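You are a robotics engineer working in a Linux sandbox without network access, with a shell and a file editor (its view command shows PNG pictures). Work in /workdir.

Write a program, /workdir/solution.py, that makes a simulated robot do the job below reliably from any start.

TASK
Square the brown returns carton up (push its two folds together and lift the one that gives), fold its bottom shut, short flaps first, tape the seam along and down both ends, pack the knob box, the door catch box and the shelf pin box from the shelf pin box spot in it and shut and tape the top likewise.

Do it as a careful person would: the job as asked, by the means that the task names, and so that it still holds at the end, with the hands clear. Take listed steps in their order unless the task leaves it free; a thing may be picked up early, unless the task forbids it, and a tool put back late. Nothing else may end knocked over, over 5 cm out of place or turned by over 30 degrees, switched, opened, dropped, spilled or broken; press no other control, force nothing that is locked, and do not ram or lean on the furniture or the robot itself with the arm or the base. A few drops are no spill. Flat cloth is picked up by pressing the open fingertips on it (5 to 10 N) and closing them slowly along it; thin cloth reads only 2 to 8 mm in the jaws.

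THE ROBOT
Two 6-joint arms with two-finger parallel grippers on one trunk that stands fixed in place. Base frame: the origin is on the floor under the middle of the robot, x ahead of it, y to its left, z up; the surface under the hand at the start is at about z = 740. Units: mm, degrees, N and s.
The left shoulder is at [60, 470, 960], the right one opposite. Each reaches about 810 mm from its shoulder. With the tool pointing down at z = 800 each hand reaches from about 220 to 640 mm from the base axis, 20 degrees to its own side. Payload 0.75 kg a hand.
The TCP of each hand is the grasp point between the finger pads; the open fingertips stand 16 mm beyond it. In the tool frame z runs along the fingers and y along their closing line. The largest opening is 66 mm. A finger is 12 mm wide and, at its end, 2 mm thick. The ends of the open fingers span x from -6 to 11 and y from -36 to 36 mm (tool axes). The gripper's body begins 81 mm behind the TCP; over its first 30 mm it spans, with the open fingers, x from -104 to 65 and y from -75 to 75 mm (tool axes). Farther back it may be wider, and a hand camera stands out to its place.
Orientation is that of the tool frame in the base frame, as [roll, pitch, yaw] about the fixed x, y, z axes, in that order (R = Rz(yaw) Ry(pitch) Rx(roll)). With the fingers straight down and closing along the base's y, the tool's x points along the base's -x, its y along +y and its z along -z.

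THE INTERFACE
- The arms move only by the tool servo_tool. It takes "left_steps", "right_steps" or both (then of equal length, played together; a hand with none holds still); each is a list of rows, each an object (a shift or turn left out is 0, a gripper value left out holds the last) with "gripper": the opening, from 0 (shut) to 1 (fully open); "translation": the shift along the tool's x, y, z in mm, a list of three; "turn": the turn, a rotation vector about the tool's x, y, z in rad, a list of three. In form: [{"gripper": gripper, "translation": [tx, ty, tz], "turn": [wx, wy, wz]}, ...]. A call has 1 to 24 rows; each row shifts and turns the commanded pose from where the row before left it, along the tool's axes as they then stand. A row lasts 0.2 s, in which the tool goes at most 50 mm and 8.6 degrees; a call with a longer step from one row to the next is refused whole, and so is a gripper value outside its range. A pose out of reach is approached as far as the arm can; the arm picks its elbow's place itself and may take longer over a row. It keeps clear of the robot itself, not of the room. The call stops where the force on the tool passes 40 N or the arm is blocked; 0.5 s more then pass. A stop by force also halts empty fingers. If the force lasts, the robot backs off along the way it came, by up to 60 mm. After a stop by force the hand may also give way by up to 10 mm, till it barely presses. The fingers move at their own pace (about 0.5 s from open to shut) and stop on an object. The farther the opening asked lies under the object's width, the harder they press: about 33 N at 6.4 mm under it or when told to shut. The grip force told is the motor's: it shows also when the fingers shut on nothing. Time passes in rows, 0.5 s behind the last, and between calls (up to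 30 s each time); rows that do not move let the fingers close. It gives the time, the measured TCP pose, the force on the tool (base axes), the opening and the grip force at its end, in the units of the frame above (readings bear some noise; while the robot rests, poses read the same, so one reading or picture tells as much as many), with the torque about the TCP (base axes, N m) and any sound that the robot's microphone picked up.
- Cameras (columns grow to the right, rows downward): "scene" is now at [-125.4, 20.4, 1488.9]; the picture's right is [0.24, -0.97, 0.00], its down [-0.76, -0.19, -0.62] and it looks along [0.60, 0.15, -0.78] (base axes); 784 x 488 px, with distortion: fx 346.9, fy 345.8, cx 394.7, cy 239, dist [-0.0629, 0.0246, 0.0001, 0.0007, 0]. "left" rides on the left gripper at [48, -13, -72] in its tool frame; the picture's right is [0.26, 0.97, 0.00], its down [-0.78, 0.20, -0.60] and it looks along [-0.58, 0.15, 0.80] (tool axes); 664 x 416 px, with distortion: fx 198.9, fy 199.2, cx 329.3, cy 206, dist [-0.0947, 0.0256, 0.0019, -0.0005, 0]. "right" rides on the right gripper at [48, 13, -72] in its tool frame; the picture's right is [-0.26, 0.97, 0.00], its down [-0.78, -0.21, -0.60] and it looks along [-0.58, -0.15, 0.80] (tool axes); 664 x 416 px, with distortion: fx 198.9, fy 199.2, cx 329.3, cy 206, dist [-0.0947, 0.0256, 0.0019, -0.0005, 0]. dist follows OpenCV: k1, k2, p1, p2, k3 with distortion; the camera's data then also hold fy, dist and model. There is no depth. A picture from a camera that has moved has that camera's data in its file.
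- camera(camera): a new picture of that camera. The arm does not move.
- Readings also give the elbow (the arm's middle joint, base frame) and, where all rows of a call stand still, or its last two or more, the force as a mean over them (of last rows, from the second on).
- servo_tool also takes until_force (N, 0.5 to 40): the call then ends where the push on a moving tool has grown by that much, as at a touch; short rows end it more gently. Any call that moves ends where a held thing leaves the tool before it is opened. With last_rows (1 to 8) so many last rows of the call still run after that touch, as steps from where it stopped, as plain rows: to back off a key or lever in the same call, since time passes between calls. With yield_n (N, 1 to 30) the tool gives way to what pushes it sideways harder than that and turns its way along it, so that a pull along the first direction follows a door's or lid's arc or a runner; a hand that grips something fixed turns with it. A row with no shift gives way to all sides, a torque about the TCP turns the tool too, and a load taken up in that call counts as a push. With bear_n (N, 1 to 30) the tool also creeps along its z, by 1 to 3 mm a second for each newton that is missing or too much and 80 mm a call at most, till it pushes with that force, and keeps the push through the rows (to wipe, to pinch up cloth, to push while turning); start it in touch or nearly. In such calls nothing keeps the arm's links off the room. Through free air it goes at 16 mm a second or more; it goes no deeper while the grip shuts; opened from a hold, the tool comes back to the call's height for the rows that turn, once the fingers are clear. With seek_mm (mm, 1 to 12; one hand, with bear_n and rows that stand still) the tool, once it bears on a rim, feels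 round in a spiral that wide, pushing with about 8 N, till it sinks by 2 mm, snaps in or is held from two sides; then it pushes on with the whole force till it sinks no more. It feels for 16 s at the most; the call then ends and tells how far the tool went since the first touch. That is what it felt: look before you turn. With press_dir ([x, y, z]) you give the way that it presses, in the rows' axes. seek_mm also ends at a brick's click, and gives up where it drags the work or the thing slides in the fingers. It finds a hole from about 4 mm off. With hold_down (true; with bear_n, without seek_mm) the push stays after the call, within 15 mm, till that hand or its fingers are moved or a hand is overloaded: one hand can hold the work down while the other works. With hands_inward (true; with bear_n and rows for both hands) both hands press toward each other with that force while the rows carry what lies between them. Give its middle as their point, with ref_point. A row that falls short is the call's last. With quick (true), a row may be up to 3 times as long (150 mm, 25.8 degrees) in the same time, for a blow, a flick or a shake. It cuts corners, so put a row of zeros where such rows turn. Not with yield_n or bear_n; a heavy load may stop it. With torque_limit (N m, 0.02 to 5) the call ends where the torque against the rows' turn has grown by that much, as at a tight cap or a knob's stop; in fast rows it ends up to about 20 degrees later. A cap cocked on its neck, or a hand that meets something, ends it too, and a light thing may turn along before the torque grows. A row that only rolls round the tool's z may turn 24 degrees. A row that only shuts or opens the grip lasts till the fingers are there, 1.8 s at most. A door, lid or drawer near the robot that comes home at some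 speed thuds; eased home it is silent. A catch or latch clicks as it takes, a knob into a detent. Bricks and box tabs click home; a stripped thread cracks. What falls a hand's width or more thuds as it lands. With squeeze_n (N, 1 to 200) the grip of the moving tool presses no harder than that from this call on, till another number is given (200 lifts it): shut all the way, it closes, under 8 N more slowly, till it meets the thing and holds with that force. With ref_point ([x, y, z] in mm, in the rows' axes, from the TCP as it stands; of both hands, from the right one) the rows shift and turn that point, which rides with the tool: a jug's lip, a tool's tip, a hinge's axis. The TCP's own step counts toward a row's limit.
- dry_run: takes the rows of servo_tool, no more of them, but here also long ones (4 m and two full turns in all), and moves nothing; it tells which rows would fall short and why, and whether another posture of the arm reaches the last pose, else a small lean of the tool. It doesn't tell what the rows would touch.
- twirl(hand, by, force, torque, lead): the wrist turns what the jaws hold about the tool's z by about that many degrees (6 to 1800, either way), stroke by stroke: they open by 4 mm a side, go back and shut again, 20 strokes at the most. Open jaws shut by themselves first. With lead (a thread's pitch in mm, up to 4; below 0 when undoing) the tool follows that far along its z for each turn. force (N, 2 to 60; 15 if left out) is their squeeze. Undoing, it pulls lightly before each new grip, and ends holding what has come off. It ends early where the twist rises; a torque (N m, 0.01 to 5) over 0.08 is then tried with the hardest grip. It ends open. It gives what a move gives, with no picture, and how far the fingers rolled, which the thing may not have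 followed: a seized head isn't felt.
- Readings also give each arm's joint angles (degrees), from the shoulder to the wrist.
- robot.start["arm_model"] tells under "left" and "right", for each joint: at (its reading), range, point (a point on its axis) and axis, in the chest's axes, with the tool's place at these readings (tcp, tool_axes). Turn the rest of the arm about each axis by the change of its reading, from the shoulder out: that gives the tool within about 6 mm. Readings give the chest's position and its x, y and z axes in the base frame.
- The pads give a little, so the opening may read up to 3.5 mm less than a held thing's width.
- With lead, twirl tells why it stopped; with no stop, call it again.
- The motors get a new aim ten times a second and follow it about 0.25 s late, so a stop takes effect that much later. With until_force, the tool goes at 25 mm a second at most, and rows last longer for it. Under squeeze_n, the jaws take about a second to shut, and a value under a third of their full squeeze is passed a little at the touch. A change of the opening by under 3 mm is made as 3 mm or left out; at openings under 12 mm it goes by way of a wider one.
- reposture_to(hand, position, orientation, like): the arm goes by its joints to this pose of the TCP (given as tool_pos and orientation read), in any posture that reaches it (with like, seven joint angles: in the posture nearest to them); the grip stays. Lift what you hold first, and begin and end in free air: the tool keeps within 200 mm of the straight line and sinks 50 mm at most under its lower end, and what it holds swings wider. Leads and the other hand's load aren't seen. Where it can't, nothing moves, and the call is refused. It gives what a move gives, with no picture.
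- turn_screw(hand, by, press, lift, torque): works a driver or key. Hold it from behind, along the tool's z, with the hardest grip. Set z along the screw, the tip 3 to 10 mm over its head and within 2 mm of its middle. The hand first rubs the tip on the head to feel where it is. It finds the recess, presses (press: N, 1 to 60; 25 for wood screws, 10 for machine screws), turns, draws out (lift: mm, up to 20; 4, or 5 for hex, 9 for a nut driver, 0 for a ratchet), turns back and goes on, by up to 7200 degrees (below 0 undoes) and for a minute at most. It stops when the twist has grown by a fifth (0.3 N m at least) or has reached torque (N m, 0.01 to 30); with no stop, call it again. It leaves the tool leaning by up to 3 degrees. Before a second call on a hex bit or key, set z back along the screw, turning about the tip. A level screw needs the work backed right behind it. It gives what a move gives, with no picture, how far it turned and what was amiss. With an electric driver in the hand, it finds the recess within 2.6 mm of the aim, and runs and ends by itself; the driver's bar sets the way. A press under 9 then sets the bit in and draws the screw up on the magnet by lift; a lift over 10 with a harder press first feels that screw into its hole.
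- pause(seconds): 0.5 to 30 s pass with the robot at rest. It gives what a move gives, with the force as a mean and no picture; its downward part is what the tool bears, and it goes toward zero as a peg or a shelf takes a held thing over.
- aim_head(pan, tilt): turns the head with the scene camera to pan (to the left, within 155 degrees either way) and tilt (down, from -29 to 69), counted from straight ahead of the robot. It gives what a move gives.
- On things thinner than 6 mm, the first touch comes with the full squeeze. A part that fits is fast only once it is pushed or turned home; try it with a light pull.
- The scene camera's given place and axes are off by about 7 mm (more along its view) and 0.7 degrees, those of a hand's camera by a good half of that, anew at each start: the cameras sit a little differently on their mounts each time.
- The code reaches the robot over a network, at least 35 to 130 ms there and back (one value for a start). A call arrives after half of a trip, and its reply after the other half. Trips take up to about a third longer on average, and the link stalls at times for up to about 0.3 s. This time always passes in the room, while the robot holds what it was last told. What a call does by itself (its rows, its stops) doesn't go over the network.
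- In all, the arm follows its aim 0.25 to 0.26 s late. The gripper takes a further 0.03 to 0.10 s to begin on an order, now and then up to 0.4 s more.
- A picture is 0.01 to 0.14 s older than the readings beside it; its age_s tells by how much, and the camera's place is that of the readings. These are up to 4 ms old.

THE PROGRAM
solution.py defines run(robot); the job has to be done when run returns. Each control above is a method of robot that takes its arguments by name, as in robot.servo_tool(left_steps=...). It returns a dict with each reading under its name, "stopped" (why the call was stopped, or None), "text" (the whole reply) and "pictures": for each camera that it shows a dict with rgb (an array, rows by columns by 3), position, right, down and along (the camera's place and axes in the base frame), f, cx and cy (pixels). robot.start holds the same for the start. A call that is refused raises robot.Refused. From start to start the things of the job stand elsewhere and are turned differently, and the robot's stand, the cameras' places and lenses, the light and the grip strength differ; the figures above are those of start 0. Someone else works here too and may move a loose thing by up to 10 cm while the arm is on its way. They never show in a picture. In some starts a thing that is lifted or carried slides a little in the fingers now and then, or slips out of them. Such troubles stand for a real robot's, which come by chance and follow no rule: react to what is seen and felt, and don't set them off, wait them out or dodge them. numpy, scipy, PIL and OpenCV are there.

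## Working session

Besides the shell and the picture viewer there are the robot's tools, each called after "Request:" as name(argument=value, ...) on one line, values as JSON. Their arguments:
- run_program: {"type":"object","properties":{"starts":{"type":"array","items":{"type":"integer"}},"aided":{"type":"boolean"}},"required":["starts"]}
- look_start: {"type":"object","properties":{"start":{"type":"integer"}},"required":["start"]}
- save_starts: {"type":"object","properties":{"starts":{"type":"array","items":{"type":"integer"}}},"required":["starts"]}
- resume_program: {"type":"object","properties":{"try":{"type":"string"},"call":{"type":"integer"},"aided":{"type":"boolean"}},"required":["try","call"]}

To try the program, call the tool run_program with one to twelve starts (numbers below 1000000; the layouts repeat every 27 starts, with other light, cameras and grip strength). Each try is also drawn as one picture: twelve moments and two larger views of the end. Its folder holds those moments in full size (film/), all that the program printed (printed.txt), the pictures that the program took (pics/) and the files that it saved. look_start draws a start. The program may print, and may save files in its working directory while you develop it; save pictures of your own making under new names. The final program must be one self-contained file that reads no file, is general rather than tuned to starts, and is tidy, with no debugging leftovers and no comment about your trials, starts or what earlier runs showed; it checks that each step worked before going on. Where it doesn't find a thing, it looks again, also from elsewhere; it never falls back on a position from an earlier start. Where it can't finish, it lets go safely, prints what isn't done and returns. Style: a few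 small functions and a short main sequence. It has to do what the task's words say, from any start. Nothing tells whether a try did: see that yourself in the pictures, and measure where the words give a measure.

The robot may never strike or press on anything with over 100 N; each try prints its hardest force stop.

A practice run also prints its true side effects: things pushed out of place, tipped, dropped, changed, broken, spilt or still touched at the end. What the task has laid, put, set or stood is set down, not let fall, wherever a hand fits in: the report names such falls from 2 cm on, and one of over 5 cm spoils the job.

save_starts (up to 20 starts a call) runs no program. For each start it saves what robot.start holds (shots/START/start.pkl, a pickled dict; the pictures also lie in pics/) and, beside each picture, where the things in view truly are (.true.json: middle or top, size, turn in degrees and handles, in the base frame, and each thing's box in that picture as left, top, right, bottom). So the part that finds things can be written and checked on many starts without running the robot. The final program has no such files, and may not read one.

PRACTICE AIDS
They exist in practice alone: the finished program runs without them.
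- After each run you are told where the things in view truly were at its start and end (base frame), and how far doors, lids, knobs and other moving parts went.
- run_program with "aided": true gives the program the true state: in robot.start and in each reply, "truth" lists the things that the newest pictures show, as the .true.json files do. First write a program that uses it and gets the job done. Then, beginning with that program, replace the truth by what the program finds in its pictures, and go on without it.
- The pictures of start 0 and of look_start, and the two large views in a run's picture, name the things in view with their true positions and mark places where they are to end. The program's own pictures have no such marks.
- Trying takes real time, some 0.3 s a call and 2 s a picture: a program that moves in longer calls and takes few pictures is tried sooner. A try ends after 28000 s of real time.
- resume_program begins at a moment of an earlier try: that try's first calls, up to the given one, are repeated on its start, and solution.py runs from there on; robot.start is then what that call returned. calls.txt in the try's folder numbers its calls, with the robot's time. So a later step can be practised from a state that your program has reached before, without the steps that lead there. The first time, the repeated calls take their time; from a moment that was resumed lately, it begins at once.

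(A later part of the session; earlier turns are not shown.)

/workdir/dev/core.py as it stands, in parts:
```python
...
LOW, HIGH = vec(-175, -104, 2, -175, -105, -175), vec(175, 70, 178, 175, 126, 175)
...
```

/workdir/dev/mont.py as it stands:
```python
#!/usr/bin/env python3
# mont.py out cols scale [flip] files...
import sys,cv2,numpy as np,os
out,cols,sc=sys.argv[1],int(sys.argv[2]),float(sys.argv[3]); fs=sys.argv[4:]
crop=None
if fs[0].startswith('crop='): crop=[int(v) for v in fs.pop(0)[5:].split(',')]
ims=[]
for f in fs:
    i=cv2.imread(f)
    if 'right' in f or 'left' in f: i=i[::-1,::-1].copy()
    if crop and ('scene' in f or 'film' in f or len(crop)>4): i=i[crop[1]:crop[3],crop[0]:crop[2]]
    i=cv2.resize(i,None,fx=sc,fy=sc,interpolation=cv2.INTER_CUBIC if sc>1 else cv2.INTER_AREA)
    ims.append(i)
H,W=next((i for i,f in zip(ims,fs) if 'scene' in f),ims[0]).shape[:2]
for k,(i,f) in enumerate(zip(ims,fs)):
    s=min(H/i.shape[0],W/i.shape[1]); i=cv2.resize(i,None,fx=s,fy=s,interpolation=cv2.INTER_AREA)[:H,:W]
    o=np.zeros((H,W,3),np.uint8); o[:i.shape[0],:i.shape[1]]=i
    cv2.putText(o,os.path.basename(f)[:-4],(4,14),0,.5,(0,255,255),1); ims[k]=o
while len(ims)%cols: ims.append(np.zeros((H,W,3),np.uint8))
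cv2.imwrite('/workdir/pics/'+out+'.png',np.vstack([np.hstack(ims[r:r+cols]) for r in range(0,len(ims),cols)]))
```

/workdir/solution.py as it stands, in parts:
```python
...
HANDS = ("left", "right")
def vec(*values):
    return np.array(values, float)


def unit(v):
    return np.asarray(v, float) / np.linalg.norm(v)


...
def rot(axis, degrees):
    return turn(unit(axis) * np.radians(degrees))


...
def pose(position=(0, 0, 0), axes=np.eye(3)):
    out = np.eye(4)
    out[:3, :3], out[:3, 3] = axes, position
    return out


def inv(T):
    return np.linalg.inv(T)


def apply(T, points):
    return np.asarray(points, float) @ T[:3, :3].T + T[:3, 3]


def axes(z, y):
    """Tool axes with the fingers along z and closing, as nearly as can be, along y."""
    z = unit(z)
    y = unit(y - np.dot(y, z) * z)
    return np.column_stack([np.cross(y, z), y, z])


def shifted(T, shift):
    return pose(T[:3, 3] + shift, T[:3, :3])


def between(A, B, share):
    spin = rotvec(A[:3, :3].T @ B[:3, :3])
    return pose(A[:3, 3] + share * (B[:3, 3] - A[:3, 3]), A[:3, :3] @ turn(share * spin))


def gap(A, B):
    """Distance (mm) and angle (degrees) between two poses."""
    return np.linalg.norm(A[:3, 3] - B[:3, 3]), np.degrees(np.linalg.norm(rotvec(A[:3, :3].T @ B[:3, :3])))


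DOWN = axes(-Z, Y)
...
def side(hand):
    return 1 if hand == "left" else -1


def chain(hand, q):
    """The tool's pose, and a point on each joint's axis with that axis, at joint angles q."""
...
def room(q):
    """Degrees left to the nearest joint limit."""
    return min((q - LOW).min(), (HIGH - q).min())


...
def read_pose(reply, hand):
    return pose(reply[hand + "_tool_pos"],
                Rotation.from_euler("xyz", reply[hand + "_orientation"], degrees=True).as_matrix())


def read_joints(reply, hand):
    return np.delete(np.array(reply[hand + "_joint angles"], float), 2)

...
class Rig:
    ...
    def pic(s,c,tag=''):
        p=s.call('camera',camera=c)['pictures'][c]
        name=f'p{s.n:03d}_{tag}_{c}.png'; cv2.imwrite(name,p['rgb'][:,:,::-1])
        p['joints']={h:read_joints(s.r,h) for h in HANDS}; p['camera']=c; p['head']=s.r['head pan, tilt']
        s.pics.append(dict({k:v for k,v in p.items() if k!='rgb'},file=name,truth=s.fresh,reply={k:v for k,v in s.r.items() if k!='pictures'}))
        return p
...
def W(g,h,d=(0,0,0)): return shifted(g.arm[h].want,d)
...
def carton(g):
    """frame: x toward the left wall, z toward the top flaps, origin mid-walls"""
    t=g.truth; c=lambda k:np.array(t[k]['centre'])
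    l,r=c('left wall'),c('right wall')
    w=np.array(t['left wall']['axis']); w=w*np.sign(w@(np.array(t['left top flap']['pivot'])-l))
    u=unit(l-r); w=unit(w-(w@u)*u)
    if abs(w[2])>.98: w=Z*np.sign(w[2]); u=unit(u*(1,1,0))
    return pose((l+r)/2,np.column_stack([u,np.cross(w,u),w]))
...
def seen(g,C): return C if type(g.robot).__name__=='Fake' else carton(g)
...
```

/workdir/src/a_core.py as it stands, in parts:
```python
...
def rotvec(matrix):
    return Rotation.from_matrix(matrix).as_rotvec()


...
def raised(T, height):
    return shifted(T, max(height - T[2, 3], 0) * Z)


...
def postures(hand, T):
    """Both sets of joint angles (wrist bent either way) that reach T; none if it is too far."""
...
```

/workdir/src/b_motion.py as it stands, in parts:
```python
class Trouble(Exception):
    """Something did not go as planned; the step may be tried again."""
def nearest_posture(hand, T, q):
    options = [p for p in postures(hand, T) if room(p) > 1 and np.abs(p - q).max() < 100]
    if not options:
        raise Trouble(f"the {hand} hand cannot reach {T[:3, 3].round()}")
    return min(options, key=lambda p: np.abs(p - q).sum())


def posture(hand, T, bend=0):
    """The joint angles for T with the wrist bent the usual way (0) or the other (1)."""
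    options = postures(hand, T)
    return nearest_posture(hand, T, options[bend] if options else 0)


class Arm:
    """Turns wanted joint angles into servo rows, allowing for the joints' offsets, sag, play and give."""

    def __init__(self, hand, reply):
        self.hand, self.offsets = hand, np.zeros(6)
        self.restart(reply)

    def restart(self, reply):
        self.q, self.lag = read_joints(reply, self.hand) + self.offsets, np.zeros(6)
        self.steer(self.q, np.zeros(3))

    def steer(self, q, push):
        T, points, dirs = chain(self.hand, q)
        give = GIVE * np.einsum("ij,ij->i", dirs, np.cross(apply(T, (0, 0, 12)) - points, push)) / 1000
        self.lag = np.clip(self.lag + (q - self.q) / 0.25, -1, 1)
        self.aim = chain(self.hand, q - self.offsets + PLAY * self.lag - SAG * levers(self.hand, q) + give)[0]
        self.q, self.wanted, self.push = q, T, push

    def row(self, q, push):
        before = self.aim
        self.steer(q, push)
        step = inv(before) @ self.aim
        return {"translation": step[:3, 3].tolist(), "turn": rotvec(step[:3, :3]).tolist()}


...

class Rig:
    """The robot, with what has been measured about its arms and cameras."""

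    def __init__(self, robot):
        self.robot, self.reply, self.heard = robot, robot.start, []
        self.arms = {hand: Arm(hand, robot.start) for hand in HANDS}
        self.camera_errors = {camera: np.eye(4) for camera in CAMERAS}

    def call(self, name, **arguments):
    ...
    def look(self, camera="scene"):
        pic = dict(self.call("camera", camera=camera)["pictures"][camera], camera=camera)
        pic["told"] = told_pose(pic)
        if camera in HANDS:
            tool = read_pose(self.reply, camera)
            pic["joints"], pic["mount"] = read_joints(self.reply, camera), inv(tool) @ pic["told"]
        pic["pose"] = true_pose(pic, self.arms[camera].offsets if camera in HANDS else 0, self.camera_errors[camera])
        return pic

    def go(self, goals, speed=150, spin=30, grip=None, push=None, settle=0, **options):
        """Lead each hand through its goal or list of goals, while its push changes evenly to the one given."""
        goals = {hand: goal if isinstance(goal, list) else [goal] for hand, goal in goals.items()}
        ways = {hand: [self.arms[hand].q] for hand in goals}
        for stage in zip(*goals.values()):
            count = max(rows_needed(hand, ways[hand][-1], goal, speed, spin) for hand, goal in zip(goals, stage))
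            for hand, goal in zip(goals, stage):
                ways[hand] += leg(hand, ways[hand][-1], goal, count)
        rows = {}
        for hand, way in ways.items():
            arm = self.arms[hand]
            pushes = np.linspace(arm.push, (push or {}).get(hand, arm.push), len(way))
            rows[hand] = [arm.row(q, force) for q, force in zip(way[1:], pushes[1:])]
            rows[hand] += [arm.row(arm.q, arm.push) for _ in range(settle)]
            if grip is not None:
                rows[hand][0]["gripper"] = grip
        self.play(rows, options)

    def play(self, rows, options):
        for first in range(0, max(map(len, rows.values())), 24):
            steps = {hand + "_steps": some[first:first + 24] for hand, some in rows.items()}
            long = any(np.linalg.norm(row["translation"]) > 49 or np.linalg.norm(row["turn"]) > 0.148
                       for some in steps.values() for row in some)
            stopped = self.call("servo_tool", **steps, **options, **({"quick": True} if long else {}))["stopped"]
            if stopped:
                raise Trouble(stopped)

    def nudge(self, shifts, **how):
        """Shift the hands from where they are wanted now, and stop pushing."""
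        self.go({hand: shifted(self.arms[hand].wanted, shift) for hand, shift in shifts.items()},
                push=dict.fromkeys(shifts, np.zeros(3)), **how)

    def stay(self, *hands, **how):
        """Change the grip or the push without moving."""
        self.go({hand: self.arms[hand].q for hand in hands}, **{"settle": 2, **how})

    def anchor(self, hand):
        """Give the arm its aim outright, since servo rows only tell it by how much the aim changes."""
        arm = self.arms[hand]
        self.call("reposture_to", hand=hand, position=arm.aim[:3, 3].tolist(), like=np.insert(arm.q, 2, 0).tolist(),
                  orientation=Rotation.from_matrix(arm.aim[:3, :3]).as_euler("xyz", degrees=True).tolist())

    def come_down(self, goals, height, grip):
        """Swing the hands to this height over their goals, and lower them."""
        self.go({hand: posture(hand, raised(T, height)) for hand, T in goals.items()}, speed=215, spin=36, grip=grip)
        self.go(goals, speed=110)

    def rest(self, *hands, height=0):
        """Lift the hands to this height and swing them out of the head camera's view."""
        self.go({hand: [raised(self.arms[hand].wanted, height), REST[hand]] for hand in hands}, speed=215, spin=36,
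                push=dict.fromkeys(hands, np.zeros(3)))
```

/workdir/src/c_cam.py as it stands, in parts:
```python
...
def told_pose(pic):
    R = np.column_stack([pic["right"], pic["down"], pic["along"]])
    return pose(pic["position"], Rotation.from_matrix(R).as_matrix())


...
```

```bash
cd /workdir/src && python3 - <<'E'
s=open('b_motion.py').read()
s=s.replace('''            tool = read_pose(self.reply, camera)
            pic["joints"], pic["mount"] = read_joints(self.reply, camera), inv(tool) @ pic["told"]
''','''            pic["mount"] = self.mounts[camera]
            pic["joints"] = nearest_posture(camera, pic["told"] @ inv(pic["mount"]), self.arms[camera].q)
''')
s=s.replace('''        self.camera_errors =''','''        self.mounts = {hand: inv(read_pose(robot.start, hand)) @ told_pose(robot.start["pictures"][hand])
                       for hand in HANDS}
        self.camera_errors =''')
open('b_motion.py','w').write(s)
s=open('c_cam.py').read().rstrip()
s='\n'+s+'''


def true_pose(pic, offsets, camera_error):
    """Where the camera really was, given its arm's joint offsets and its error on its mount."""
    if pic["camera"] not in HANDS:
        return pic["told"] @ camera_error
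    return chain(pic["camera"], pic["joints"] + offsets)[0] @ pic["mount"] @ camera_error
'''
open('c_cam.py','w').write(s)
E
cat > g_steps.py <<'E'


def tip(point, R, aside=0):
    """The tool pose with axes R that puts the ends of the fingers at this point."""
    return pose(point - R @ vec(2, aside, 16), R)


def leaning(toward, degrees):
    """Axes of a tool that points down with its body leaning toward a direction (or away, below 0)."""
    return axes(-Z, np.cross(Z, toward)) @ rot(Y, degrees)


def reaching(hand, point):
    """A tool pose for touching a point from above, leaning as far as the arm's reach needs."""
    away = (point - chain(hand, REST[hand])[1][0]) * (1, 1, 0)
    return tip(point, leaning(away, -np.interp(np.linalg.norm(away), (480, 680), (10, 45))))


def outward(hand, degrees):
    """Axes of a tool that leans to its own side, with its bulkier side down."""
    return leaning(side(hand) * Y, degrees)


def by_hand(stages):
    return {hand: [stage[hand] for stage in stages] for hand in stages[0]}


def drag(rig, spots, place, goal, force):
    """Press the shut fingers on spots of a thing (in its own frame) and slide it to the goal."""
    def touches(at):
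        return {hand: reaching(hand, apply(at, spot)) for hand, spot in spots.items()}

    rig.come_down({hand: shifted(T, 12 * Z) for hand, T in touches(place).items()}, 850, grip=0)
    rig.go(touches(place), speed=30)
    rig.stay(*spots, push=dict.fromkeys(spots, -force * Z))
    rig.go(by_hand([touches(between(place, goal, share)) for share in np.linspace(0, 1, 7)[1:]]), speed=90, settle=2)
    rig.rest(*spots, height=850)


def box_grasp(name, place):
    """The left hand's pose for holding a box by its long sides."""
    options = [tip(apply(place, (0, 0, BOXES[name][2] - 20)), place[:3, :3] @ rot(Z, a) @ DOWN) for a in (0, 180)]
    return min(options, key=lambda T: abs(posture("left", T)[5] + 20))


def move_box(rig, name, goal, height):
    """Pick a box up, carry it at this height and set it down on the goal."""
    place = find_box(rig, name)
    for _ in range(3):
        grasp = box_grasp(name, place)
        rig.come_down({"left": shifted(grasp, 45 * Z)}, 850, grip=1)
        aimed, place = place, find_box(rig, name, near=place)
        if gap(aimed, place)[0] < 12:
            break
    grasp = box_grasp(name, place)
    rig.go({"left": [shifted(grasp, 35 * Z), grasp]}, speed=60)
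    rig.stay("left", grip=0, squeeze_n=14, settle=4)
    rig.nudge({"left": 45 * Z}, speed=80)
    if abs(rig.width("left") - BOXES[name][1]) > 7:
        raise Trouble(f"the {name} is not in the hand")
    release = box_grasp(name, goal)
    rig.go({"left": [raised(grasp, height), raised(release, height), shifted(release, 15 * Z)]}, speed=130)
    rig.go({"left": release}, speed=40)
    rig.stay("left", grip=1)
    rig.rest("left", height=max(height, 850))


def clear_table(rig):
    """Line the boxes up at the table's left end, to make room for the carton."""
    for name, slot in zip(sorted(BOXES, key=lambda name: find_box(rig, name)[0, 3]), SLOTS):
        for _ in range(4):
            place = find_box(rig, name)
            far = place[:3, 3] - (60, 470, TABLE)
            if gap(place, slot)[0] < 20:
                break
            if np.linalg.norm(far) > 550:
                drag(rig, {"left": (0, 0, BOXES[name][2])}, place, shifted(place, 500 * unit(far) - far), 4)
            else:
                move_box(rig, name, slot, 815)
        else:
            raise Trouble(f"the {name} is still in the way")


def folds(sleeve, angle, spread=0):
    """Tool poses at the two folds of the carton's sleeve when it is opened by this angle."""
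    c, s = np.cos(np.radians(angle)), np.sin(np.radians(angle))
    more = 15 * (1 - max(c, 0))
    return {"left": tip(apply(sleeve, (120 + spread, 0, 3.5)), rot(X, -30 - more) @ DOWN, -2),
            "right": tip(apply(sleeve, (-120 - (170 + spread) * c, 0, max(4 + (170 + spread) * s, 9))),
                         rot(X, 25) @ DOWN, 2)}


def squeeze(force, slope=0):
    return {hand: side(hand) * force * vec(0, -1, slope) for hand in HANDS}


def open_sleeve(rig, sleeve, angle):
    """Push the two folds together and lift the right one, which gives, till the walls stand upright."""
    rig.come_down(folds(sleeve, angle, 14), 830 + 170 * np.sin(np.radians(angle)), grip=0)
    rig.go(folds(sleeve, angle, -1), speed=30)
    if angle < 12:
        rig.stay(*HANDS, push=squeeze(7))
        rig.go(folds(sleeve, 12), speed=40, push=squeeze(8, 0.07))
        span = gap(rig.at("left"), rig.at("right"))[0]
        for force in range(11, 30, 3):
            rig.stay(*HANDS, push=squeeze(force, 0.08), settle=1)
            if rig.at("right")[2, 3] > rig.arms["right"].wanted[2, 3] + 0 and span - gap(rig.at("left"), rig.at("right"))[0] > 99:
                break
            if find_sleeve(rig, sleeve)[1] > 5:
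                break
    for stage, force in ((20, 10), (30, 6), (45, 4), (60, 4), (75, 3), (90, 3)):
        if stage > angle:
            c, s = np.cos(np.radians(stage)), np.sin(np.radians(stage))
            moved = sleeve @ pose((90 * (c - np.cos(np.radians(angle))), 0, 0))
            rig.go(folds(moved, stage), speed=60, push=squeeze(force, 170 * s / (240 + 170 * c)))
    return moved


def break_in_folds(rig, sleeve):
    """Lean the sleeve well past square for a while, so that it stays square when it springs back."""
    def lead(angle, press, spread=0):
        c, s = np.cos(np.radians(angle)), np.sin(np.radians(angle))
        rig.go({"right": folds(sleeve, angle, spread)["right"]}, speed=40,
               push={"right": press * vec(0, c, -s) + (press > 0) * vec(0, s, c)})

    lead(90, 8)
    rig.nudge({"left": vec(0, 25, 20)})
    rig.nudge({"left": vec(0, 150, 120)})
    for angle, press in ((100, 7), (110, 5), (120, 3), (130, 2), (138, 1.5)):
        lead(angle, press)
    rig.call("pause", seconds=10)
    for angle in (125, 115, 105, 95, 85):
        lead(angle, 0, 0 if angle > 110 else 8)
    lead(75, 0, 45)
    rig.rest(*HANDS, height=1000)


def square_up(rig):
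    for _ in range(5):
        sleeve, angle = find_sleeve(rig)
        if angle > 80:
            return
        if angle < 12 and np.any(np.greater(gap(sleeve, SQUARING_PLACE), (25, 5))):
            drag(rig, {"left": (95, 40, 6), "right": (-230, 0, 13)}, sleeve, SQUARING_PLACE, 6)
        else:
            break_in_folds(rig, open_sleeve(rig, sleeve, angle))
    raise Trouble("the carton does not stand square")


def turn_over(rig, middle, degrees, height):
    """Clamp the carton by its end walls round this middle, roll it away from the robot and set it down."""
    def clamp(at, roll, spread=0):
        R = at[:3, :3] @ rot(X, roll)
        tilt = np.interp(roll, (-50, 0), (0, 25))
        return {hand: tip(apply(at, (side(hand) * (122 + spread), 0, 0)), R @ leaning(side(hand) * X, 90 - tilt))
                for hand in HANDS}

    goal = shifted(PACKING_PLACE, height * Z)
    rig.come_down(clamp(middle, -degrees, 28), 960, grip=1)
    rig.go(clamp(middle, -degrees), speed=40)
    rig.stay(*HANDS, push=squeeze(9))
    way = [clamp(raised(between(middle, goal, share), 915), degrees * (share - 1)) for share in np.linspace(0, 1, 7)]
    rig.go(by_hand(way + [clamp(shifted(goal, 12 * Z), 0)]), speed=80)
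    rig.go(clamp(goal, 0), speed=30)
    rig.nudge({hand: 28 * side(hand) * Y for hand in HANDS}, speed=40)
    rig.rest(*HANDS, height=990)


def stand_up(rig):
    sleeve, angle = find_sleeve(rig)
    turn_over(rig, sleeve @ pose((-85 * np.cos(np.radians(angle)), 0, 87)), 90, 137)


def slide(rig, rim, goal):
    """Take the standing carton between two fingertips, slide it to the goal and tell where it stands."""
    def touches(at, spread=0):
        swing = rot(Z, 0.65 * np.degrees(np.arctan2(-at[0, 0], at[1, 0])))
        return {hand: tip(apply(at, (side(hand) * (122 + spread), 0, rim - 50)), swing @ outward(hand, 55))
                for hand in HANDS}

    for _ in range(3):
        place = find_carton(rig, rim)[0]
        if np.all(np.less(gap(place, goal), (14, 5))):
            return place
        rig.come_down(touches(place, 35), 980, grip=0)
        rig.go(touches(place), speed=40)
        rig.stay(*HANDS, push={hand: -6 * side(hand) * place[:3, 0] for hand in HANDS})
        rig.go(by_hand([touches(between(place, goal, share)) for share in np.linspace(0, 1, 7)[1:]]), speed=80,
               push={hand: -6 * side(hand) * goal[:3, 0] for hand in HANDS}, settle=2)
        rig.nudge({hand: 25 * side(hand) * goal[:3, 0] for hand in HANDS}, speed=40)
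        rig.rest(*HANDS, height=980)
    raise Trouble("the carton does not stay where it is put")


def bend_flaps(rig, place, rim, ways_out, tools, angle, radius, press, seconds):
    """Bend two opposite flaps in (or out, below 0) and hold them there, so that they spring back only part way."""
    def touches(a, clearance=4):
        c, s = np.cos(np.radians(a)), np.sin(np.radians(a))
        off = np.sign(angle) * clearance
        return {hand: tip(apply(place, out + unit(out) * (off * c - radius * s) + (rim + radius * c + off * s) * Z),
                          tools[hand]) for hand, out in ways_out.items()}

    rig.come_down(touches(0, 60 if angle > 0 else 25), 975, grip=0)
    rig.go(by_hand([touches(a) for a in np.linspace(0, angle, 10)]), speed=55)
    rig.stay(*HANDS, push=dict.fromkeys(HANDS, -press * Z))
    rig.call("pause", seconds=seconds)
    rig.go(by_hand([touches(a) for a in np.linspace(angle, angle / 3, 5)]), speed=60,
           push=dict.fromkeys(HANDS, np.zeros(3)))
    rig.rest(*HANDS, height=TABLE + rim + 125)


def bend_short_flaps(rig, rim, angle, radius, seconds):
    place = slide(rig, rim, PACKING_PLACE)
    bend_flaps(rig, place, rim - 4, {hand: 120 * side(hand) * X for hand in HANDS},
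               {hand: outward(hand, 35) for hand in HANDS}, angle, radius, 0, seconds)


def splay_flaps(rig):
    """Bend the top flaps outward, so that the hand fits between them."""
    bend_short_flaps(rig, TOP_UP, -55, 60, 6)
    bend_flaps(rig, slide(rig, TOP_UP, PACKING_PLACE), TOP_UP, {hand: -85 * side(hand) * Y for hand in HANDS},
               {hand: outward(hand, 35) for hand in HANDS}, -60, 60, 0, 6)


def fold_short_flaps(rig, rim):
    bend_short_flaps(rig, rim, 125, 40, 12)


def fold_long_flaps(rig, rim):
    place = slide(rig, rim, TAPING_PLACE)
    tools = {"left": place[:3, :3] @ leaning(1.1 * X - Y, 40), "right": place[:3, :3] @ leaning(-Y, -35)}
    bend_flaps(rig, place, rim, {hand: -85 * side(hand) * Y for hand in HANDS}, tools, 90, 58, 6, 15)


def gun_roll(place, degrees):
    """The right hand's pose on the gun when that is rolled about the edge that it lies on."""
    edge = pose((141, -62, -29))
    return place @ edge @ pose(axes=rot(X, degrees)) @ inv(edge) @ GUN_GRASP


def wrist_pass(rig):
    """Joint angles that lead the gun from over its place to over the carton, bending the wrist the other way."""
    straight = vec(-10, -5, 100, 0, rig.arms["right"].offsets[4], 100)
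    return [vec(-25, 10, 90, 75, 70, 130), vec(-10, 0, 100, 60, 20, 120),
            *(straight + (0, 0, 0, 0, bend, 0) for bend in (20, 3.5, -3.5, -20))]


def take_gun(rig):
    place = find_gun(rig)
    rig.come_down({"right": shifted(gun_roll(place, 0), 60 * Z)}, 900, grip=1)
    rig.go({"right": gun_roll(place, 0)}, speed=80)
    rig.stay("right", grip=0, squeeze_n=200, settle=4)
    rig.go({"right": [gun_roll(place, a) for a in range(5, 56, 10)]}, spin=20, push={"right": 2.5 * Z})
    rig.go({"right": shifted(gun_roll(place, 55), 200 * Z)}, speed=100)
    rig.go({"right": wrist_pass(rig)}, speed=200, spin=36)
    return place


def put_gun(rig, place):
    over = posture("right", shifted(gun_roll(place, 55), 200 * Z))
    rig.go({"right": [vec(50, -10, 100, 0, -20, -10)] + wrist_pass(rig)[::-1] + [over]}, speed=200, spin=36)
    rig.go({"right": shifted(gun_roll(place, 55), 5 * Z)}, speed=100)
    rig.go({"right": [gun_roll(place, a) for a in range(50, -1, -10)]}, spin=20, push={"right": np.zeros(3)})
    rig.stay("right", grip=1)
    rig.rest("right", height=900)


def tape_seam(rig, rim):
    """Hold the long flaps shut and run the gun's roller up one end, along the seam and down the other end."""
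    def gun(along, height, pitch):
        R = rot(Y, pitch) @ rot(X, -90)
        return top @ pose(vec(along, 0, height) - R @ ROLLER, R) @ grasp

    def roll(along, height, pitch, forward, up, speed=40):
        rig.go({"right": gun(along, height, pitch)}, speed=speed, push={"right": forward * top[:3, 0] + up * Z})

    top = slide(rig, rim, TAPING_PLACE) @ pose((0, 0, rim + 2))
    straddle = top @ tip(vec(40, 0, 5), leaning(-X, -35))
    rig.come_down({"left": shifted(straddle, 60 * Z)}, straddle[2, 3] + 100, grip=1)
    rig.go({"left": straddle}, speed=40)
    rig.stay("left", push={"left": -14 * Z})
    gun_place = take_gun(rig)
    top, grasp = find_carton(rig, rim)[0] @ pose((0, 0, rim + 2)), GUN_GRASP
    rig.go({"right": posture("right", raised(gun(-165, 40, 60), 1090), 1)}, speed=200, spin=36)
    grasp = gun_in_hand(rig)
    roll(-160, 20, 50, 0, 3, 90)
    roll(-152, -55, 38, 0, 4, 60)
    roll(-136, -55, 38, 11, 4)
    roll(-136, 5, 38, 11, 6, 25)
    roll(-131, 18, 60, 4, 4)
    roll(-121, 16, 95, 0, 2)
    roll(-119, 13, 95, 1, -3)
    roll(-70, 13, 100, 3, -3)
    side_hold = top @ tip(vec(25, -68, 5), leaning(Y - 0.45 * X, -42))
    rig.nudge({"left": 25 * top[:3, 0] + 50 * Z}, grip=0)
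    rig.go({"left": [shifted(rig.arms["left"].wanted, -60 * top[:3, 1]), shifted(side_hold, 40 * Z)]})
    rig.go({"left": side_hold}, speed=50)
    rig.stay("left", push={"left": -16 * Z})
    roll(40, 13, 112, 3, -3)
    roll(115, 13, 130, 3, -3)
    rig.stay("left", push={"left": 4 * top[:3, 0] - 16 * Z})
    roll(134, 10, 140, 0, 0)
    roll(136, -5, 145, -9, 1)
    roll(136, -58, 145, -10, 0, 25)
    roll(150, -58, 130, 0, 2.5)
    roll(230, -45, 120, 0, 2.5)
    roll(200, 260 - rim, 125, 0, 2.5, 100)
    rig.nudge({"left": 50 * Z})
    rig.nudge({"left": vec(0, 300, 60)})
    rig.rest("left")
    put_gun(rig, gun_place)


def turn_top_up(rig):
    turn_over(rig, slide(rig, BOTTOM_UP, PACKING_PLACE) @ pose((0, 0, 121)), 180, BOTTOM_UP + 2 - 121 + 1)


def pack(rig):
    for name, spots in zip(BOXES, ((38, 38), (-35, 18), (-42, -42))):
        place = find_carton(rig, TOP_UP)[0]
        move_box(rig, name, place @ pose((spots[0], 8, 10), rot(Z, 90)), 985)


def placed(x, y, yaw):
    return pose((x, y, TABLE), rot(Z, yaw))


TABLE = 740
BOXES = {"knob box": (85, 55, 38), "door catch box": (100, 45, 30), "shelf pin box": (70, 50, 34)}
SLOTS = [placed(x, 345, 90) for x in (375, 460, 545)]
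SQUARING_PLACE, PACKING_PLACE, TAPING_PLACE = placed(395, 105, 90), placed(400, 30, 90), placed(405, -80, 138)
BOTTOM_UP, TOP_UP = 187, 104
ROLLER = vec(141, -50, 0)
GUN_GRASP = tip(vec(-45, -17, -7), rot(Z, 180) @ DOWN)
STEPS = [("clear", clear_table), ("square", square_up), ("stand", stand_up), ("short1", fold_short_flaps, BOTTOM_UP),
         ("long1", fold_long_flaps, BOTTOM_UP), ("tape1", tape_seam, BOTTOM_UP), ("flip", turn_top_up),
         ("splay", splay_flaps), ("pack", pack), ("short2", fold_short_flaps, TOP_UP),
         ("long2", fold_long_flaps, TOP_UP), ("tape2", tape_seam, TOP_UP)]
E
cat > x_truth.py <<'E'


def _truth(rig, cam='scene'):
    rig.look(cam); return rig.truth
def find_box(rig, name, near=None):
    t=_truth(rig,'scene' if near is None else 'left')[name]; return placed(*t['centre'][:2], t['yaw'])
def find_gun(rig):
    t=_truth(rig)['red tape gun']; return pose(t['centre'],rot(Z,t['yaw']))@pose((1,2.5,0))
def find_sleeve(rig, near=None):
    t=_truth(rig); l=t['left wall']; ax=np.array(l['axis']); yaw=np.degrees(np.arctan2(ax[1],ax[0]))-90
    fold=2*np.array(l['centre'])-l['pivot']; P=placed(*fold[:2],yaw)@pose((-120,0,0))
    return P,180-t['back wall']['now']
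def find_carton(rig, rim):
    t=_truth(rig)['inside']; P=placed(*t['top'][:2],t['yaw']%180); return P,None
def gun_in_hand(rig):
    t=_truth(rig)['red tape gun']; rig.look('right'); rig.look('left')
    d=np.clip(-apply(GUN_GRASP@inv(rig.at('right')),t['handles'][0])+(-93.5,-17,0),-12,12); say('   inhand',d)
    return pose(d)@GUN_GRASP
E
cat > y_dev.py <<'E'


import pickle, glob, sys, traceback, time
np.set_printoptions(precision=1, suppress=True, linewidth=220)
def say(*a):
    with open('dev.txt','a') as f: print(*a,file=f)
def load(h,q):
    T,P,A=chain(h,q); m=.79*.75*(P[2]-P[0])+.74*(.38*P[2]+.62*P[4]-P[0])+.96*(P[4]+125*T[:3,2]-P[0])
    return 9.81e-3*A[1]@np.cross(m,-Z)
def caller():
    n=[f.name for f in traceback.extract_stack() if f.name not in('call','play','go','look','caller','_truth','<lambda>','<listcomp>','<genexpr>','<dictcomp>')]
    return '.'.join(n[-2:])
class DevRig(Rig):
    n=0
    def begin(s):
        s.truth={}; s.pics=[]; s.log=[]; s.note(s.robot.start)
    def note(s,r):
        s.fresh={t['name'].replace('brown returns ','').replace('carton ',''):t for t in r.get('truth') or []}; s.truth.update(s.fresh)
    def call(s,name,**k):
        s.n+=1; r=super().call(name,**k); s.note(r)
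        s.log.append((s.n,name,k,{a:b for a,b in r.items() if a not in('pictures','truth','text')}))
        for h in HANDS:
            if h+'_steps' in k or k.get('hand')==h:
                T=s.at(h); W=s.arms[h].wanted; q=read_joints(r,h); e=T[:3,3]-W[:3,3]
                if len(k.get(h+'_steps',()))==24 and np.abs(e).max()>15 and not r['stopped']: continue
                say(f"#{s.n} t{r['t']:.0f} {caller()} {h[0]} p{T[:3,3].round().astype(int)} e{e.round().astype(int)} a{gap(T,W)[1]:.0f} F{np.round(r.get(h+'_mean force',r[h+'_wrist_force'])).astype(int)} g{r[h+'_grip_width']} q{q.round().astype(int)} L{load(h,q):.1f}".replace('  ',' ').replace('  ',' ').replace('[ ','['))
        known=('stops so far','stopped','text','t','truth','pictures','taken')
        ex={a:b for a,b in r.items() if not a.startswith(('left_','right_','chest','head pan','left joints allow','right joints allow','stopped')) and a not in known}
        if r['stopped'] or ex: say('    !!',s.n,(r['stopped'] or '')[:150],str(ex)[:200])
        return r
    def look(s,camera='scene'):
        p=super().look(camera); name=f'p{s.n:03d}_{s.step}_{camera}.png'; cv2.imwrite(name,p['rgb'][:,:,::-1])
        s.pics.append(dict({k:v for k,v in p.items() if k!='rgb'},file=name,n=s.n,truth=s.fresh,why=caller(),step=s.step,hands={h:s.at(h) for h in HANDS},qs={h:read_joints(s.reply,h)+s.arms[h].offsets for h in HANDS}))
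        if camera=='scene' and s.fresh: s.state()
        return p
    def state(s):
        f=s.fresh; out=[]
        for k in ('inside','red tape gun',*BOXES):
            if k in f: t=f[k]; out.append(f"{k[:3]}{np.array(t.get('centre',t.get('top'))).astype(int).tolist()}{t.get('yaw',0):.0f}/{t.get('tilt','')}".replace(' ',''))
        if 'back wall' in f: out.append(f"th{180-f['back wall']['now']:.0f}")
        out+=[''.join(w[0] for w in k.split()[:2])+f"={t['now']:.0f}" for k,t in sorted(f.items(),key=lambda a:a[0].split()[::-1]) if 'flap' in k]
        line=' '.join(out)
        if line!=getattr(s,'last',''): say('   T',s.n,line)
        s.last=line
def run(robot):
    if RESUME:
        rig=DevRig.__new__(DevRig); d=pickle.load(open(glob.glob(f'/workdir/runs/{RESUME[0]}*')[0]+f'/ck_{RESUME[1]}.pkl','rb'))
        arms=d.pop('arms'); rig.__dict__.update(d); rig.robot=robot; rig.arms={h:Arm.__new__(Arm) for h in HANDS}; rig.pics=[]; rig.log=[]
        for h in HANDS: rig.arms[h].__dict__.update(arms[h])
    else:
        rig=DevRig(robot); rig.begin()
    steps=PLAN(); names=[s[0] for s in steps]
    try:
        for name,f,*a in steps[names.index(RESUME[1]) if RESUME else 0:]:
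            rig.step=name; say(f'== {name} at call {rig.n} cpu {time.process_time():.0f}')
            pickle.dump(dict({k:v for k,v in rig.__dict__.items() if k not in('robot','pics','log')},arms={h:a_.__dict__ for h,a_ in rig.arms.items()}),open(f'ck_{name}.pkl','wb'))
            if name==STOP: break
            DO(rig,f,*a)
        rig.step='end'; rig.look(); say('== finished',rig.n)
    except Exception:
        say(traceback.format_exc()); print('EXC'); rig.step='exc'; rig.look()
    pickle.dump(rig.log,open('log.pkl','wb')); pickle.dump(rig.pics,open('pics.pkl','wb'))
RESUME=STOP=None
def DO(rig,f,*a): f(rig,*a)
def cal25(rig):
    rig.arms['left'].offsets=vec(0,-.16,-.05,-.17,-1.15,3.15); rig.arms['right'].offsets=vec(-.7,.24,-.46,1.89,1.26,-.52)
    rig.call('aim_head',pan=-8,tilt=50)
    for h in HANDS: rig.arms[h].restart(rig.reply)
    rig.rest(*HANDS)
    for h in HANDS: rig.anchor(h)
def PLAN(): return [('cal',cal25)]+STEPS
E
cat > mk.sh <<'E'
#!/bin/bash
# mk.sh "python lines" [extra files]
cd /workdir/src; { cat [a-h]_*.py "${@:2}" y_dev.py; echo -e "$1"; } > ../solution.py; python3 -m py_compile ../solution.py
E
chmod +x mk.sh
cat > dry.py <<'E'
#!/usr/bin/env python3
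# nominal kinematic play-through of the steps: reach, load, clearances
import sys,os,pickle,glob
os.makedirs('/tmp/dry',exist_ok=True); os.chdir('/tmp/dry')
for f in glob.glob('*'): os.remove(f)
exec(compile(open('/workdir/solution.py').read(),'/workdir/solution.py','exec'))
BODY=np.array([(2,0,16),(0,75,-81),(0,-75,-81),(-104,21,-96),(-104,-21,-96),(65,0,-72),(0,0,-200)],float)
class Fake:
    class Refused(Exception): pass
    start=pickle.load(open('/workdir/shots/25/start.pkl','rb'))
class Dry(Rig):
    def call(s,name,**k): s.calls+=1; return {'stopped':None}
    def at(s,h): return s.arms[h].wanted
    def width(s,h): return 50 if h=='left' else 22
rig=Dry(Fake()); rig.calls=0; seen=[]
row=Arm.row
def spy(s,q,push):
    jump=np.abs(q-s.q).max(); r=row(s,q,push); B=apply(s.wanted,BODY); w=caller()
    seen.append((s.hand,w,load(s.hand,q),-room(q),-abs(q[4]),jump,-B[1:,2].min(),max([b[0] for b in B if b[2]<1040 and -450<b[1]<50]+[0]),-min([b[2] for b in B if b[0]<180]+[999]),np.linalg.norm(r['translation']),np.degrees(np.linalg.norm(r['turn']))))
    return r
def caller(): return [f.name for f in traceback.extract_stack() if f.name not in('spy','go','caller','<listcomp>')][-1]
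Arm.row=spy
def test(name,f,*a):
    seen.clear(); n=rig.calls
    try: f(rig,*a)
    except Trouble as e: print('  TROUBLE',e,[x.name for x in traceback.extract_tb(e.__traceback__)]); [rig.arms[h].steer(REST[h],0*Z) for h in HANDS]
    o=f'{name} c{rig.calls-n}: '
    for i,(k,lim) in enumerate((('load',10),('room',-12),('q5',-12),('jump',14),('low',-770),('leaflet',620),('platf',-880),('mm',49),('deg',8.45)),2):
        if not seen: break
        b=max(seen,key=lambda s:s[i])
        if b[i]>lim: o+=f'{k} {abs(b[i]):.1f} ({b[0][0]} {b[1]}) '
    print(o)
def feed(name,*v):
    it=list(v); globals()[name]=lambda *a,**k:it.pop(0) if len(it)>1 else it[0]
exec(open('/workdir/src/'+(sys.argv[1] if len(sys.argv)>1 else 't_dry.py')).read())
E
chmod +x dry.py
cat > t_dry.py <<'E'
test('rest',lambda r:r.rest(*HANDS))
for P in (placed(285,78,5),placed(406,102,98),placed(500,160,-30)):
    feed('find_box',P); test('box',move_box,'shelf pin box',SLOTS[2],815)
P=placed(648,104,0); test('dragbox',drag,{'left':(0,0,34)},P,placed(490,200,0),4)
for P in (placed(410,-105,90),placed(491,-164,64),placed(510,-126,89),placed(378,-119,105)):
    test('drag',drag,{"left": (95, 40, 6), "right": (-230, 0, 13)},P,SQUARING_PLACE,6)
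feed('find_sleeve',(SQUARING_PLACE,2),(SQUARING_PLACE,9),(placed(395,15,90),92)); test('square',square_up); test('stand',stand_up)
feed('find_gun',pose((420,-550,769),rot(Z,10))); feed('gun_in_hand',GUN_GRASP)
for rim in BOTTOM_UP,TOP_UP:
    feed('find_carton',(PACKING_PLACE,0)); test('short',fold_short_flaps,rim)
    feed('find_carton',(PACKING_PLACE,0),(TAPING_PLACE,0)); test('slide',slide,rim,TAPING_PLACE); test('long',fold_long_flaps,rim); test('tape',tape_seam,rim)
feed('find_carton',(TAPING_PLACE,0),(PACKING_PLACE,0)); test('slide',slide,BOTTOM_UP,PACKING_PLACE); test('flip',turn_top_up); test('splay',splay_flaps); feed('find_box',SLOTS[0]); test('pack',pack)
E
./mk.sh "" x_truth.py && ./dry.py
```

```text
rest c1: 
box c9: mm 64.5 (l rest) 
box c9: mm 64.5 (l rest) 
  TROUBLE the left hand cannot reach [498. 161. 770.] ['test', 'move_box', 'box_grasp', '<lambda>', 'posture', 'nearest_posture']
box c0: 
dragbox c6: load 10.8 (l drag) 
drag c6: 
drag c6: load 10.8 (l drag) room 11.5 (l drag) q5 11.3 (l drag) low 763.7 (l drag) 
drag c6: load 10.2 (l drag) 
drag c6: 
square c28: low 757.6 (l open_sleeve) mm 49.9 (r come_down) 
stand c9: low 752.0 (l turn_over) deg 9.3 (l come_down) 
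short c7: 
  TROUBLE the left hand cannot reach [311.  24. 885.] ['test', 'slide', 'go', 'leg', 'nearest_posture']
slide c4: 
long c7: 
tape c44: room 9.6 (r take_gun) q5 3.5 (r take_gun) leaflet 646.7 (r roll) mm 71.2 (l nudge) 
short c7: 
  TROUBLE the left hand cannot reach [311.  24. 802.] ['test', 'slide', 'go', 'leg', 'nearest_posture']
slide c4: 
long c7: load 10.0 (l bend_flaps) 
tape c44: load 10.1 (l tape_seam) room 9.6 (r take_gun) q5 3.5 (r take_gun) jump 14.1 (l tape_seam) leaflet 646.7 (r roll) platf 861.4 (r roll) mm 72.1 (l nudge) 
  TROUBLE the left hand cannot reach [311.  24. 885.] ['test', 'slide', 'go', 'leg', 'nearest_posture']
slide c5: load 10.0 (r come_down) room 9.2 (l slide) q5 5.3 (l come_down) jump 40.2 (l come_down) leaflet 631.3 (r come_down) 
flip c10: low 760.3 (l nudge) deg 8.6 (r come_down) 
splay c14: load 10.6 (l bend_flaps) 
  TROUBLE the left hand cannot reach [394.  -5. 985.] ['test', 'pack', 'move_box', 'go', 'leg', 'nearest_posture']
pack c15: mm 65.6 (l rest) 
```

```bash
cd /workdir/src && cat > ed.py <<'E'
def sub(f,*pairs):
    s=open('/workdir/src/'+f).read()
    for a,b in zip(pairs[::2],pairs[1::2]):
        assert s.count(a)==1,(s.count(a),a)
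        s=s.replace(a,b)
    open('/workdir/src/'+f,'w').write(s)
def put(f,new):
    """replace top-level defs (or add them before the marker '#@')"""
    import re
    s=open('/workdir/src/'+f).read()
    for d in re.split(r'\n\n\n(?=def |class )',new.strip('\n')):
        name=re.match(r'(def|class) (\w+)',d).group(0)
        m=re.search(r'^'+name+r'\b.*?(?=\n\n\n|\n*\Z)',s,re.S|re.M)
        if m: s=s[:m.start()]+d+s[m.end():]; at=m.start()+len(d)
        else:
            at=locals().get('at',len(s.rstrip('\n'))); s=s[:at]+'\n\n\n'+d+s[at:]; at+=3+len(d)
    open('/workdir/src/'+f,'w').write(s)
def cut(f,*names):
    import re
    s=open('/workdir/src/'+f).read()
    for n in names:
        s,k=re.subn(r'\n\n\ndef '+n+r'\b.*?(?=\n\n\n|\n*\Z)','',s,1,re.S); assert k,n
    open('/workdir/src/'+f,'w').write(s)
E
python3 - <<'E'
from ed import *
sub('b_motion.py','''        self.q, self.wanted, self.push = q, T, push

    def row(self, q, push):
        before = self.aim
        self.steer(q, push)
        step = inv(before) @ self.aim
        return {"translation": step[:3, 3].tolist(), "turn": rotvec(step[:3, :3]).tolist()}
''','''        self.q, self.wanted, self.push = q, T, push
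        return self.aim
''','Turns wanted joint angles into servo rows','Turns wanted joint angles into aims for the servo',
'''class Rig:''','''def servo_rows(aims):
    """Rows that lead the hands together through their lists of aims, none of them too long."""
    rows = {hand: [] for hand in aims}
    for pairs in zip(*(zip(way, way[1:]) for way in aims.values())):
        shares = np.linspace(0, 1, 2 + int(max(np.divide(gap(*pair), (49, 8.5)).max() for pair in pairs)))
        for hand, pair in zip(aims, pairs):
            for a, b in zip(shares, shares[1:]):
                step = inv(between(*pair, a)) @ between(*pair, b)
                rows[hand].append({"translation": step[:3, 3].tolist(), "turn": rotvec(step[:3, :3]).tolist()})
    return rows


class Rig:''','''        rows = {}
        for hand, way in ways.items():
            arm = self.arms[hand]
            pushes = np.linspace(arm.push, (push or {}).get(hand, arm.push), len(way))
            rows[hand] = [arm.row(q, force) for q, force in zip(way[1:], pushes[1:])]
            rows[hand] += [arm.row(arm.q, arm.push) for _ in range(settle)]
            if grip is not None:
                rows[hand][0]["gripper"] = grip
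''','''        aims = {}
        for hand, way in ways.items():
            arm = self.arms[hand]
            pushes = np.linspace(arm.push, (push or {}).get(hand, arm.push), len(way))
            aims[hand] = [arm.steer(q, force) for q, force in zip(way, pushes)] + settle * [arm.aim]
        rows = servo_rows(aims)
        for hand in rows if grip is not None else ():
            rows[hand][0]["gripper"] = grip
''','''            long = any(np.linalg.norm(row["translation"]) > 49 or np.linalg.norm(row["turn"]) > 0.148
                       for some in steps.values() for row in some)
            stopped = self.call("servo_tool", **steps, **options, **({"quick": True} if long else {}))["stopped"]
''','''            stopped = self.call("servo_tool", **steps, **options)["stopped"]
''')
sub('g_steps.py','''        swing = rot(Z, 0.65 * np.degrees(np.arctan2(-at[0, 0], at[1, 0])))
        return {hand: tip(apply(at, (side(hand) * (122 + spread), 0, rim - 50)), swing @ outward(hand, 55))
                for hand in HANDS}
''','''        swing = np.degrees(np.arctan2(-at[0, 0], at[1, 0]))
        leans = {"left": np.interp(swing, (10, 45), (55, 36)), "right": 55}
        return {hand: tip(apply(at, (side(hand) * (122 + spread), 0, rim - 45)),
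                          rot(Z, 0.6 * swing) @ outward(hand, leans[hand])) for hand in HANDS}
''','abs(posture("left", T)[5] + 20))','abs((postures("left", T) or [HIGH])[0][5] + 20))',
'placed(400, 30, 90)','placed(400, 45, 90)','(-50, 0), (0, 25))','(-60, 0), (0, 35))',
'''raised(release, height), shifted(release, 15 * Z)]''','''raised(shifted(release, max(45 - release[1, 3], 0) * Y), height), shifted(release, 45 * Z)]''')
sub('dry.py','''row=Arm.row''','row=Arm.steer','Arm.row=spy','Arm.steer=spy',",np.linalg.norm(r['translation']),np.degrees(np.linalg.norm(r['turn']))","",",('mm',49),('deg',8.45)","")
E
./mk.sh "" x_truth.py && ./dry.py
```

```text
rest c1: 
box c9: 
box c9: 
box c9: 
dragbox c6: load 10.8 (l drag) 
drag c6: 
drag c6: load 10.8 (l drag) room 11.5 (l drag) q5 11.3 (l drag) low 763.7 (l drag) 
drag c6: load 10.2 (l drag) 
drag c6: 
square c28: low 757.6 (l open_sleeve) 
stand c9: low 752.0 (l turn_over) 
short c7: 
  TROUBLE the left hand cannot reach [309.  11. 894.] ['test', 'slide', 'go', 'leg', 'nearest_posture']
slide c4: jump 79.6 (r test) 
long c7: 
tape c44: room 9.6 (r take_gun) q5 3.5 (r take_gun) leaflet 646.7 (r roll) 
short c7: 
  TROUBLE the left hand cannot reach [309.  11. 811.] ['test', 'slide', 'go', 'leg', 'nearest_posture']
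slide c4: jump 91.7 (r test) 
long c7: load 10.0 (l bend_flaps) 
tape c44: load 10.1 (l tape_seam) room 9.6 (r take_gun) q5 3.5 (r take_gun) jump 14.1 (l tape_seam) leaflet 646.7 (r roll) platf 861.4 (r roll) 
  TROUBLE the left hand cannot reach [283.  35. 980.] ['test', 'slide', 'come_down', 'posture', 'nearest_posture']
slide c0: 
flip c10: 
splay c14: load 10.5 (l bend_flaps) 
  TROUBLE the left hand cannot reach [394.  10. 985.] ['test', 'pack', 'move_box', 'rest', 'go', 'leg', 'nearest_posture']
pack c19: load 10.4 (l move_box) jump 79.2 (l test) 
```

```bash
cd /workdir/src && python3 - <<'E'
from ed import *
sub('g_steps.py','''        leans = {"left": np.interp(swing, (10, 45), (55, 36)), "right": 55}
        return {hand: tip(apply(at, (side(hand) * (122 + spread), 0, rim - 45)),
                          rot(Z, 0.6 * swing) @ outward(hand, leans[hand])) for hand in HANDS}
''','''        tools = {"left": leaning(-at[:3, 0], np.interp(swing, (5, 35), (-52, -36))),
                 "right": rot(Z, 0.6 * swing) @ outward("right", 55)}
        return {hand: tip(apply(at, (side(hand) * (122 + spread), 0, rim - 45)), tools[hand]) for hand in HANDS}
''','''    rig.go({"left": [raised(grasp, height), raised(shifted(release, max(45 - release[1, 3], 0) * Y), height), shifted(release, 45 * Z)]}, speed=130)
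''','''    way_in = [raised(shifted(release, max(45 - release[1, 3], 0) * Y), height), shifted(release, 45 * Z)]
    rig.go({"left": [raised(grasp, height)] + way_in}, speed=130)
''','''    rig.stay("left", grip=1)
    rig.rest("left", height=max(height, 850))''','''    rig.nudge({"left": shove * Y}, speed=40)
    rig.stay("left", grip=1)
    rig.go({"left": [shifted(release, shove * Y + 45 * Z), way_in[0]]})
    rig.rest("left", height=850)''','def move_box(rig, name, goal, height):','def move_box(rig, name, goal, height, shove=0):',
'rot(Z, 90)), 985)','rot(Z, 90)), 970, spots[1] - spots[0])')
E
./mk.sh "" x_truth.py && ./dry.py | grep -v ': $'
cat > last.sh <<'E'
#!/bin/bash
# last.sh [cols scale crop globs]; R=run prefix, G=grep pattern, W=width
d=$(ls -d /workdir/runs/${R}*/ | tail -1); cd $d; echo $d
[ -n "$1" ] && /workdir/dev/mont.py m $1 $2 crop=$3 ${@:4}
grep -E "${G:-.}" dev.txt | cut -c1-${W:-200}
E
chmod +x last.sh
```

```text
dragbox c6: load 10.8 (l drag) 
drag c6: load 10.8 (l drag) room 11.5 (l drag) q5 11.3 (l drag) low 763.7 (l drag) 
drag c6: load 10.2 (l drag) 
square c28: low 757.6 (l open_sleeve) 
stand c9: low 752.0 (l turn_over) 
slide c7: jump 21.9 (l slide) 
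tape c44: room 9.6 (r take_gun) q5 3.5 (r take_gun) leaflet 646.7 (r roll) 
slide c8: room 9.9 (r nudge) q5 0.7 (l rest) jump 64.6 (l slide) 
long c7: load 10.0 (l bend_flaps) 
tape c44: load 10.1 (l tape_seam) room 9.6 (r take_gun) q5 3.5 (r take_gun) jump 14.1 (l tape_seam) leaflet 646.7 (r roll) platf 861.4 (r roll) 
slide c7: jump 21.9 (l slide) leaflet 626.2 (r come_down) 
splay c14: load 10.5 (l bend_flaps) 
pack c36: load 10.4 (l move_box) room 11.5 (l move_box) 
```

Request:
run_program(starts=[25], aided=true)

```text
start 25: the program ran to its end; ended at 187 s after 117 calls; force stops 0; side effects: none; picture: runs/039_start25/film.png
truly, at the start (base frame, mm): knob box middle [308.0, 162.0, 759.0], turned 34.0 degrees; brown returns carton inside top [365.0, -105.0, 828.0], turned -90.0 degrees; door catch box middle [406.0, 102.0, 755.0], turned 98.0 degrees; shelf pin box middle [520.0, 120.0, 757.0], turned -81.0 degrees; brown returns carton back wall middle [410.0, -275.0, 752.0], turned to 178.0 degrees (shut 90.0, open 0.0); brown returns carton back bottom flap middle [316.0, -275.0, 752.0], turned to 0.0 degrees (shut 90.0, open 0.0); brown returns carton back top flap middle [504.0, -275.0, 752.0], turned to 0.0 degrees (shut 90.0, open 0.0); brown returns carton left wall middle [410.0, -70.0, 749.0], turned to 2.0 degrees (shut 90.0, open 0.0); brown returns carton front bottom flap middle [316.0, -105.0, 742.0], turned to 0.0 degrees (shut 90.0, open 0.0); brown returns carton front top flap middle [504.0, -105.0, 742.0], turned to 0.0 degrees (shut 90.0, open 0.0); brown returns carton left bottom flap middle [320.0, -70.0, 749.0], turned to 0.0 degrees (shut 90.0, open 0.0); brown returns carton left top flap middle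 [500.0, -70.0, 749.0], turned to 0.0 degrees (shut 90.0, open 0.0); red tape gun middle [420.0, -550.0, 769.0], turned 10.0 degrees; carton leaflet middle [780.0, -190.0, 873.0], turned -90.0 degrees
truly, at the end (base frame, mm): brown returns carton middle [355.0, 6.0, 876.0], turned -38.0 degrees; knob box middle [371.0, 351.0, 759.0], turned 92.0 degrees; brown returns carton inside top [409.0, 74.0, 921.0], turned -38.0 degrees; door catch box middle [454.0, 346.0, 755.0], turned 90.0 degrees; shelf pin box middle [538.0, 346.0, 757.0], turned -90.0 degrees; red tape gun middle [420.0, -550.0, 769.0], turned 10.0 degrees; brown returns carton left bottom flap middle [336.0, 124.0, 966.0], turned to 0.3 degrees (shut 90.0, open 0.0); brown returns carton left wall middle [336.0, 124.0, 876.0], turned to 66.9 degrees (shut 90.0, open 0.0); brown returns carton back bottom flap middle [506.0, 90.0, 970.0], turned to -0.0 degrees (shut 90.0, open 0.0)
truly, parts that move: brown returns carton back wall turns from 90 (shut) to 0 (open) degrees: 178 at the start, 45 to 178 on the way, 113.1 at the end; brown returns carton back bottom flap turns from 90 (shut) to 0 (open) degrees: 0 at the start, 0 to 0 on the way, -0 at the end; brown returns carton back top flap turns from 90 (shut) to 0 (open) degrees: 0 at the start, -0.4 to 0.6 on the way, 0.6 at the end; brown returns carton left wall turns from 90 (shut) to 0 (open) degrees: 2 at the start, 2 to 135 on the way, 66.9 at the end; brown returns carton front bottom flap turns from 90 (shut) to 0 (open) degrees: 0 at the start, 0 to 0 on the way, 0 at the end; brown returns carton front top flap turns from 90 (shut) to 0 (open) degrees: 0 at the start, -1 to 1.1 on the way, -0.7 at the end; brown returns carton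 left bottom flap turns from 90 (shut) to 0 (open) degrees: 0 at the start, 0 to 0.3 on the way, 0.3 at the end; brown returns carton left top flap turns from 90 (shut) to 0 (open) degrees: 0 at the start, 0 to 0 on the way, 0 at the end
EXC
```

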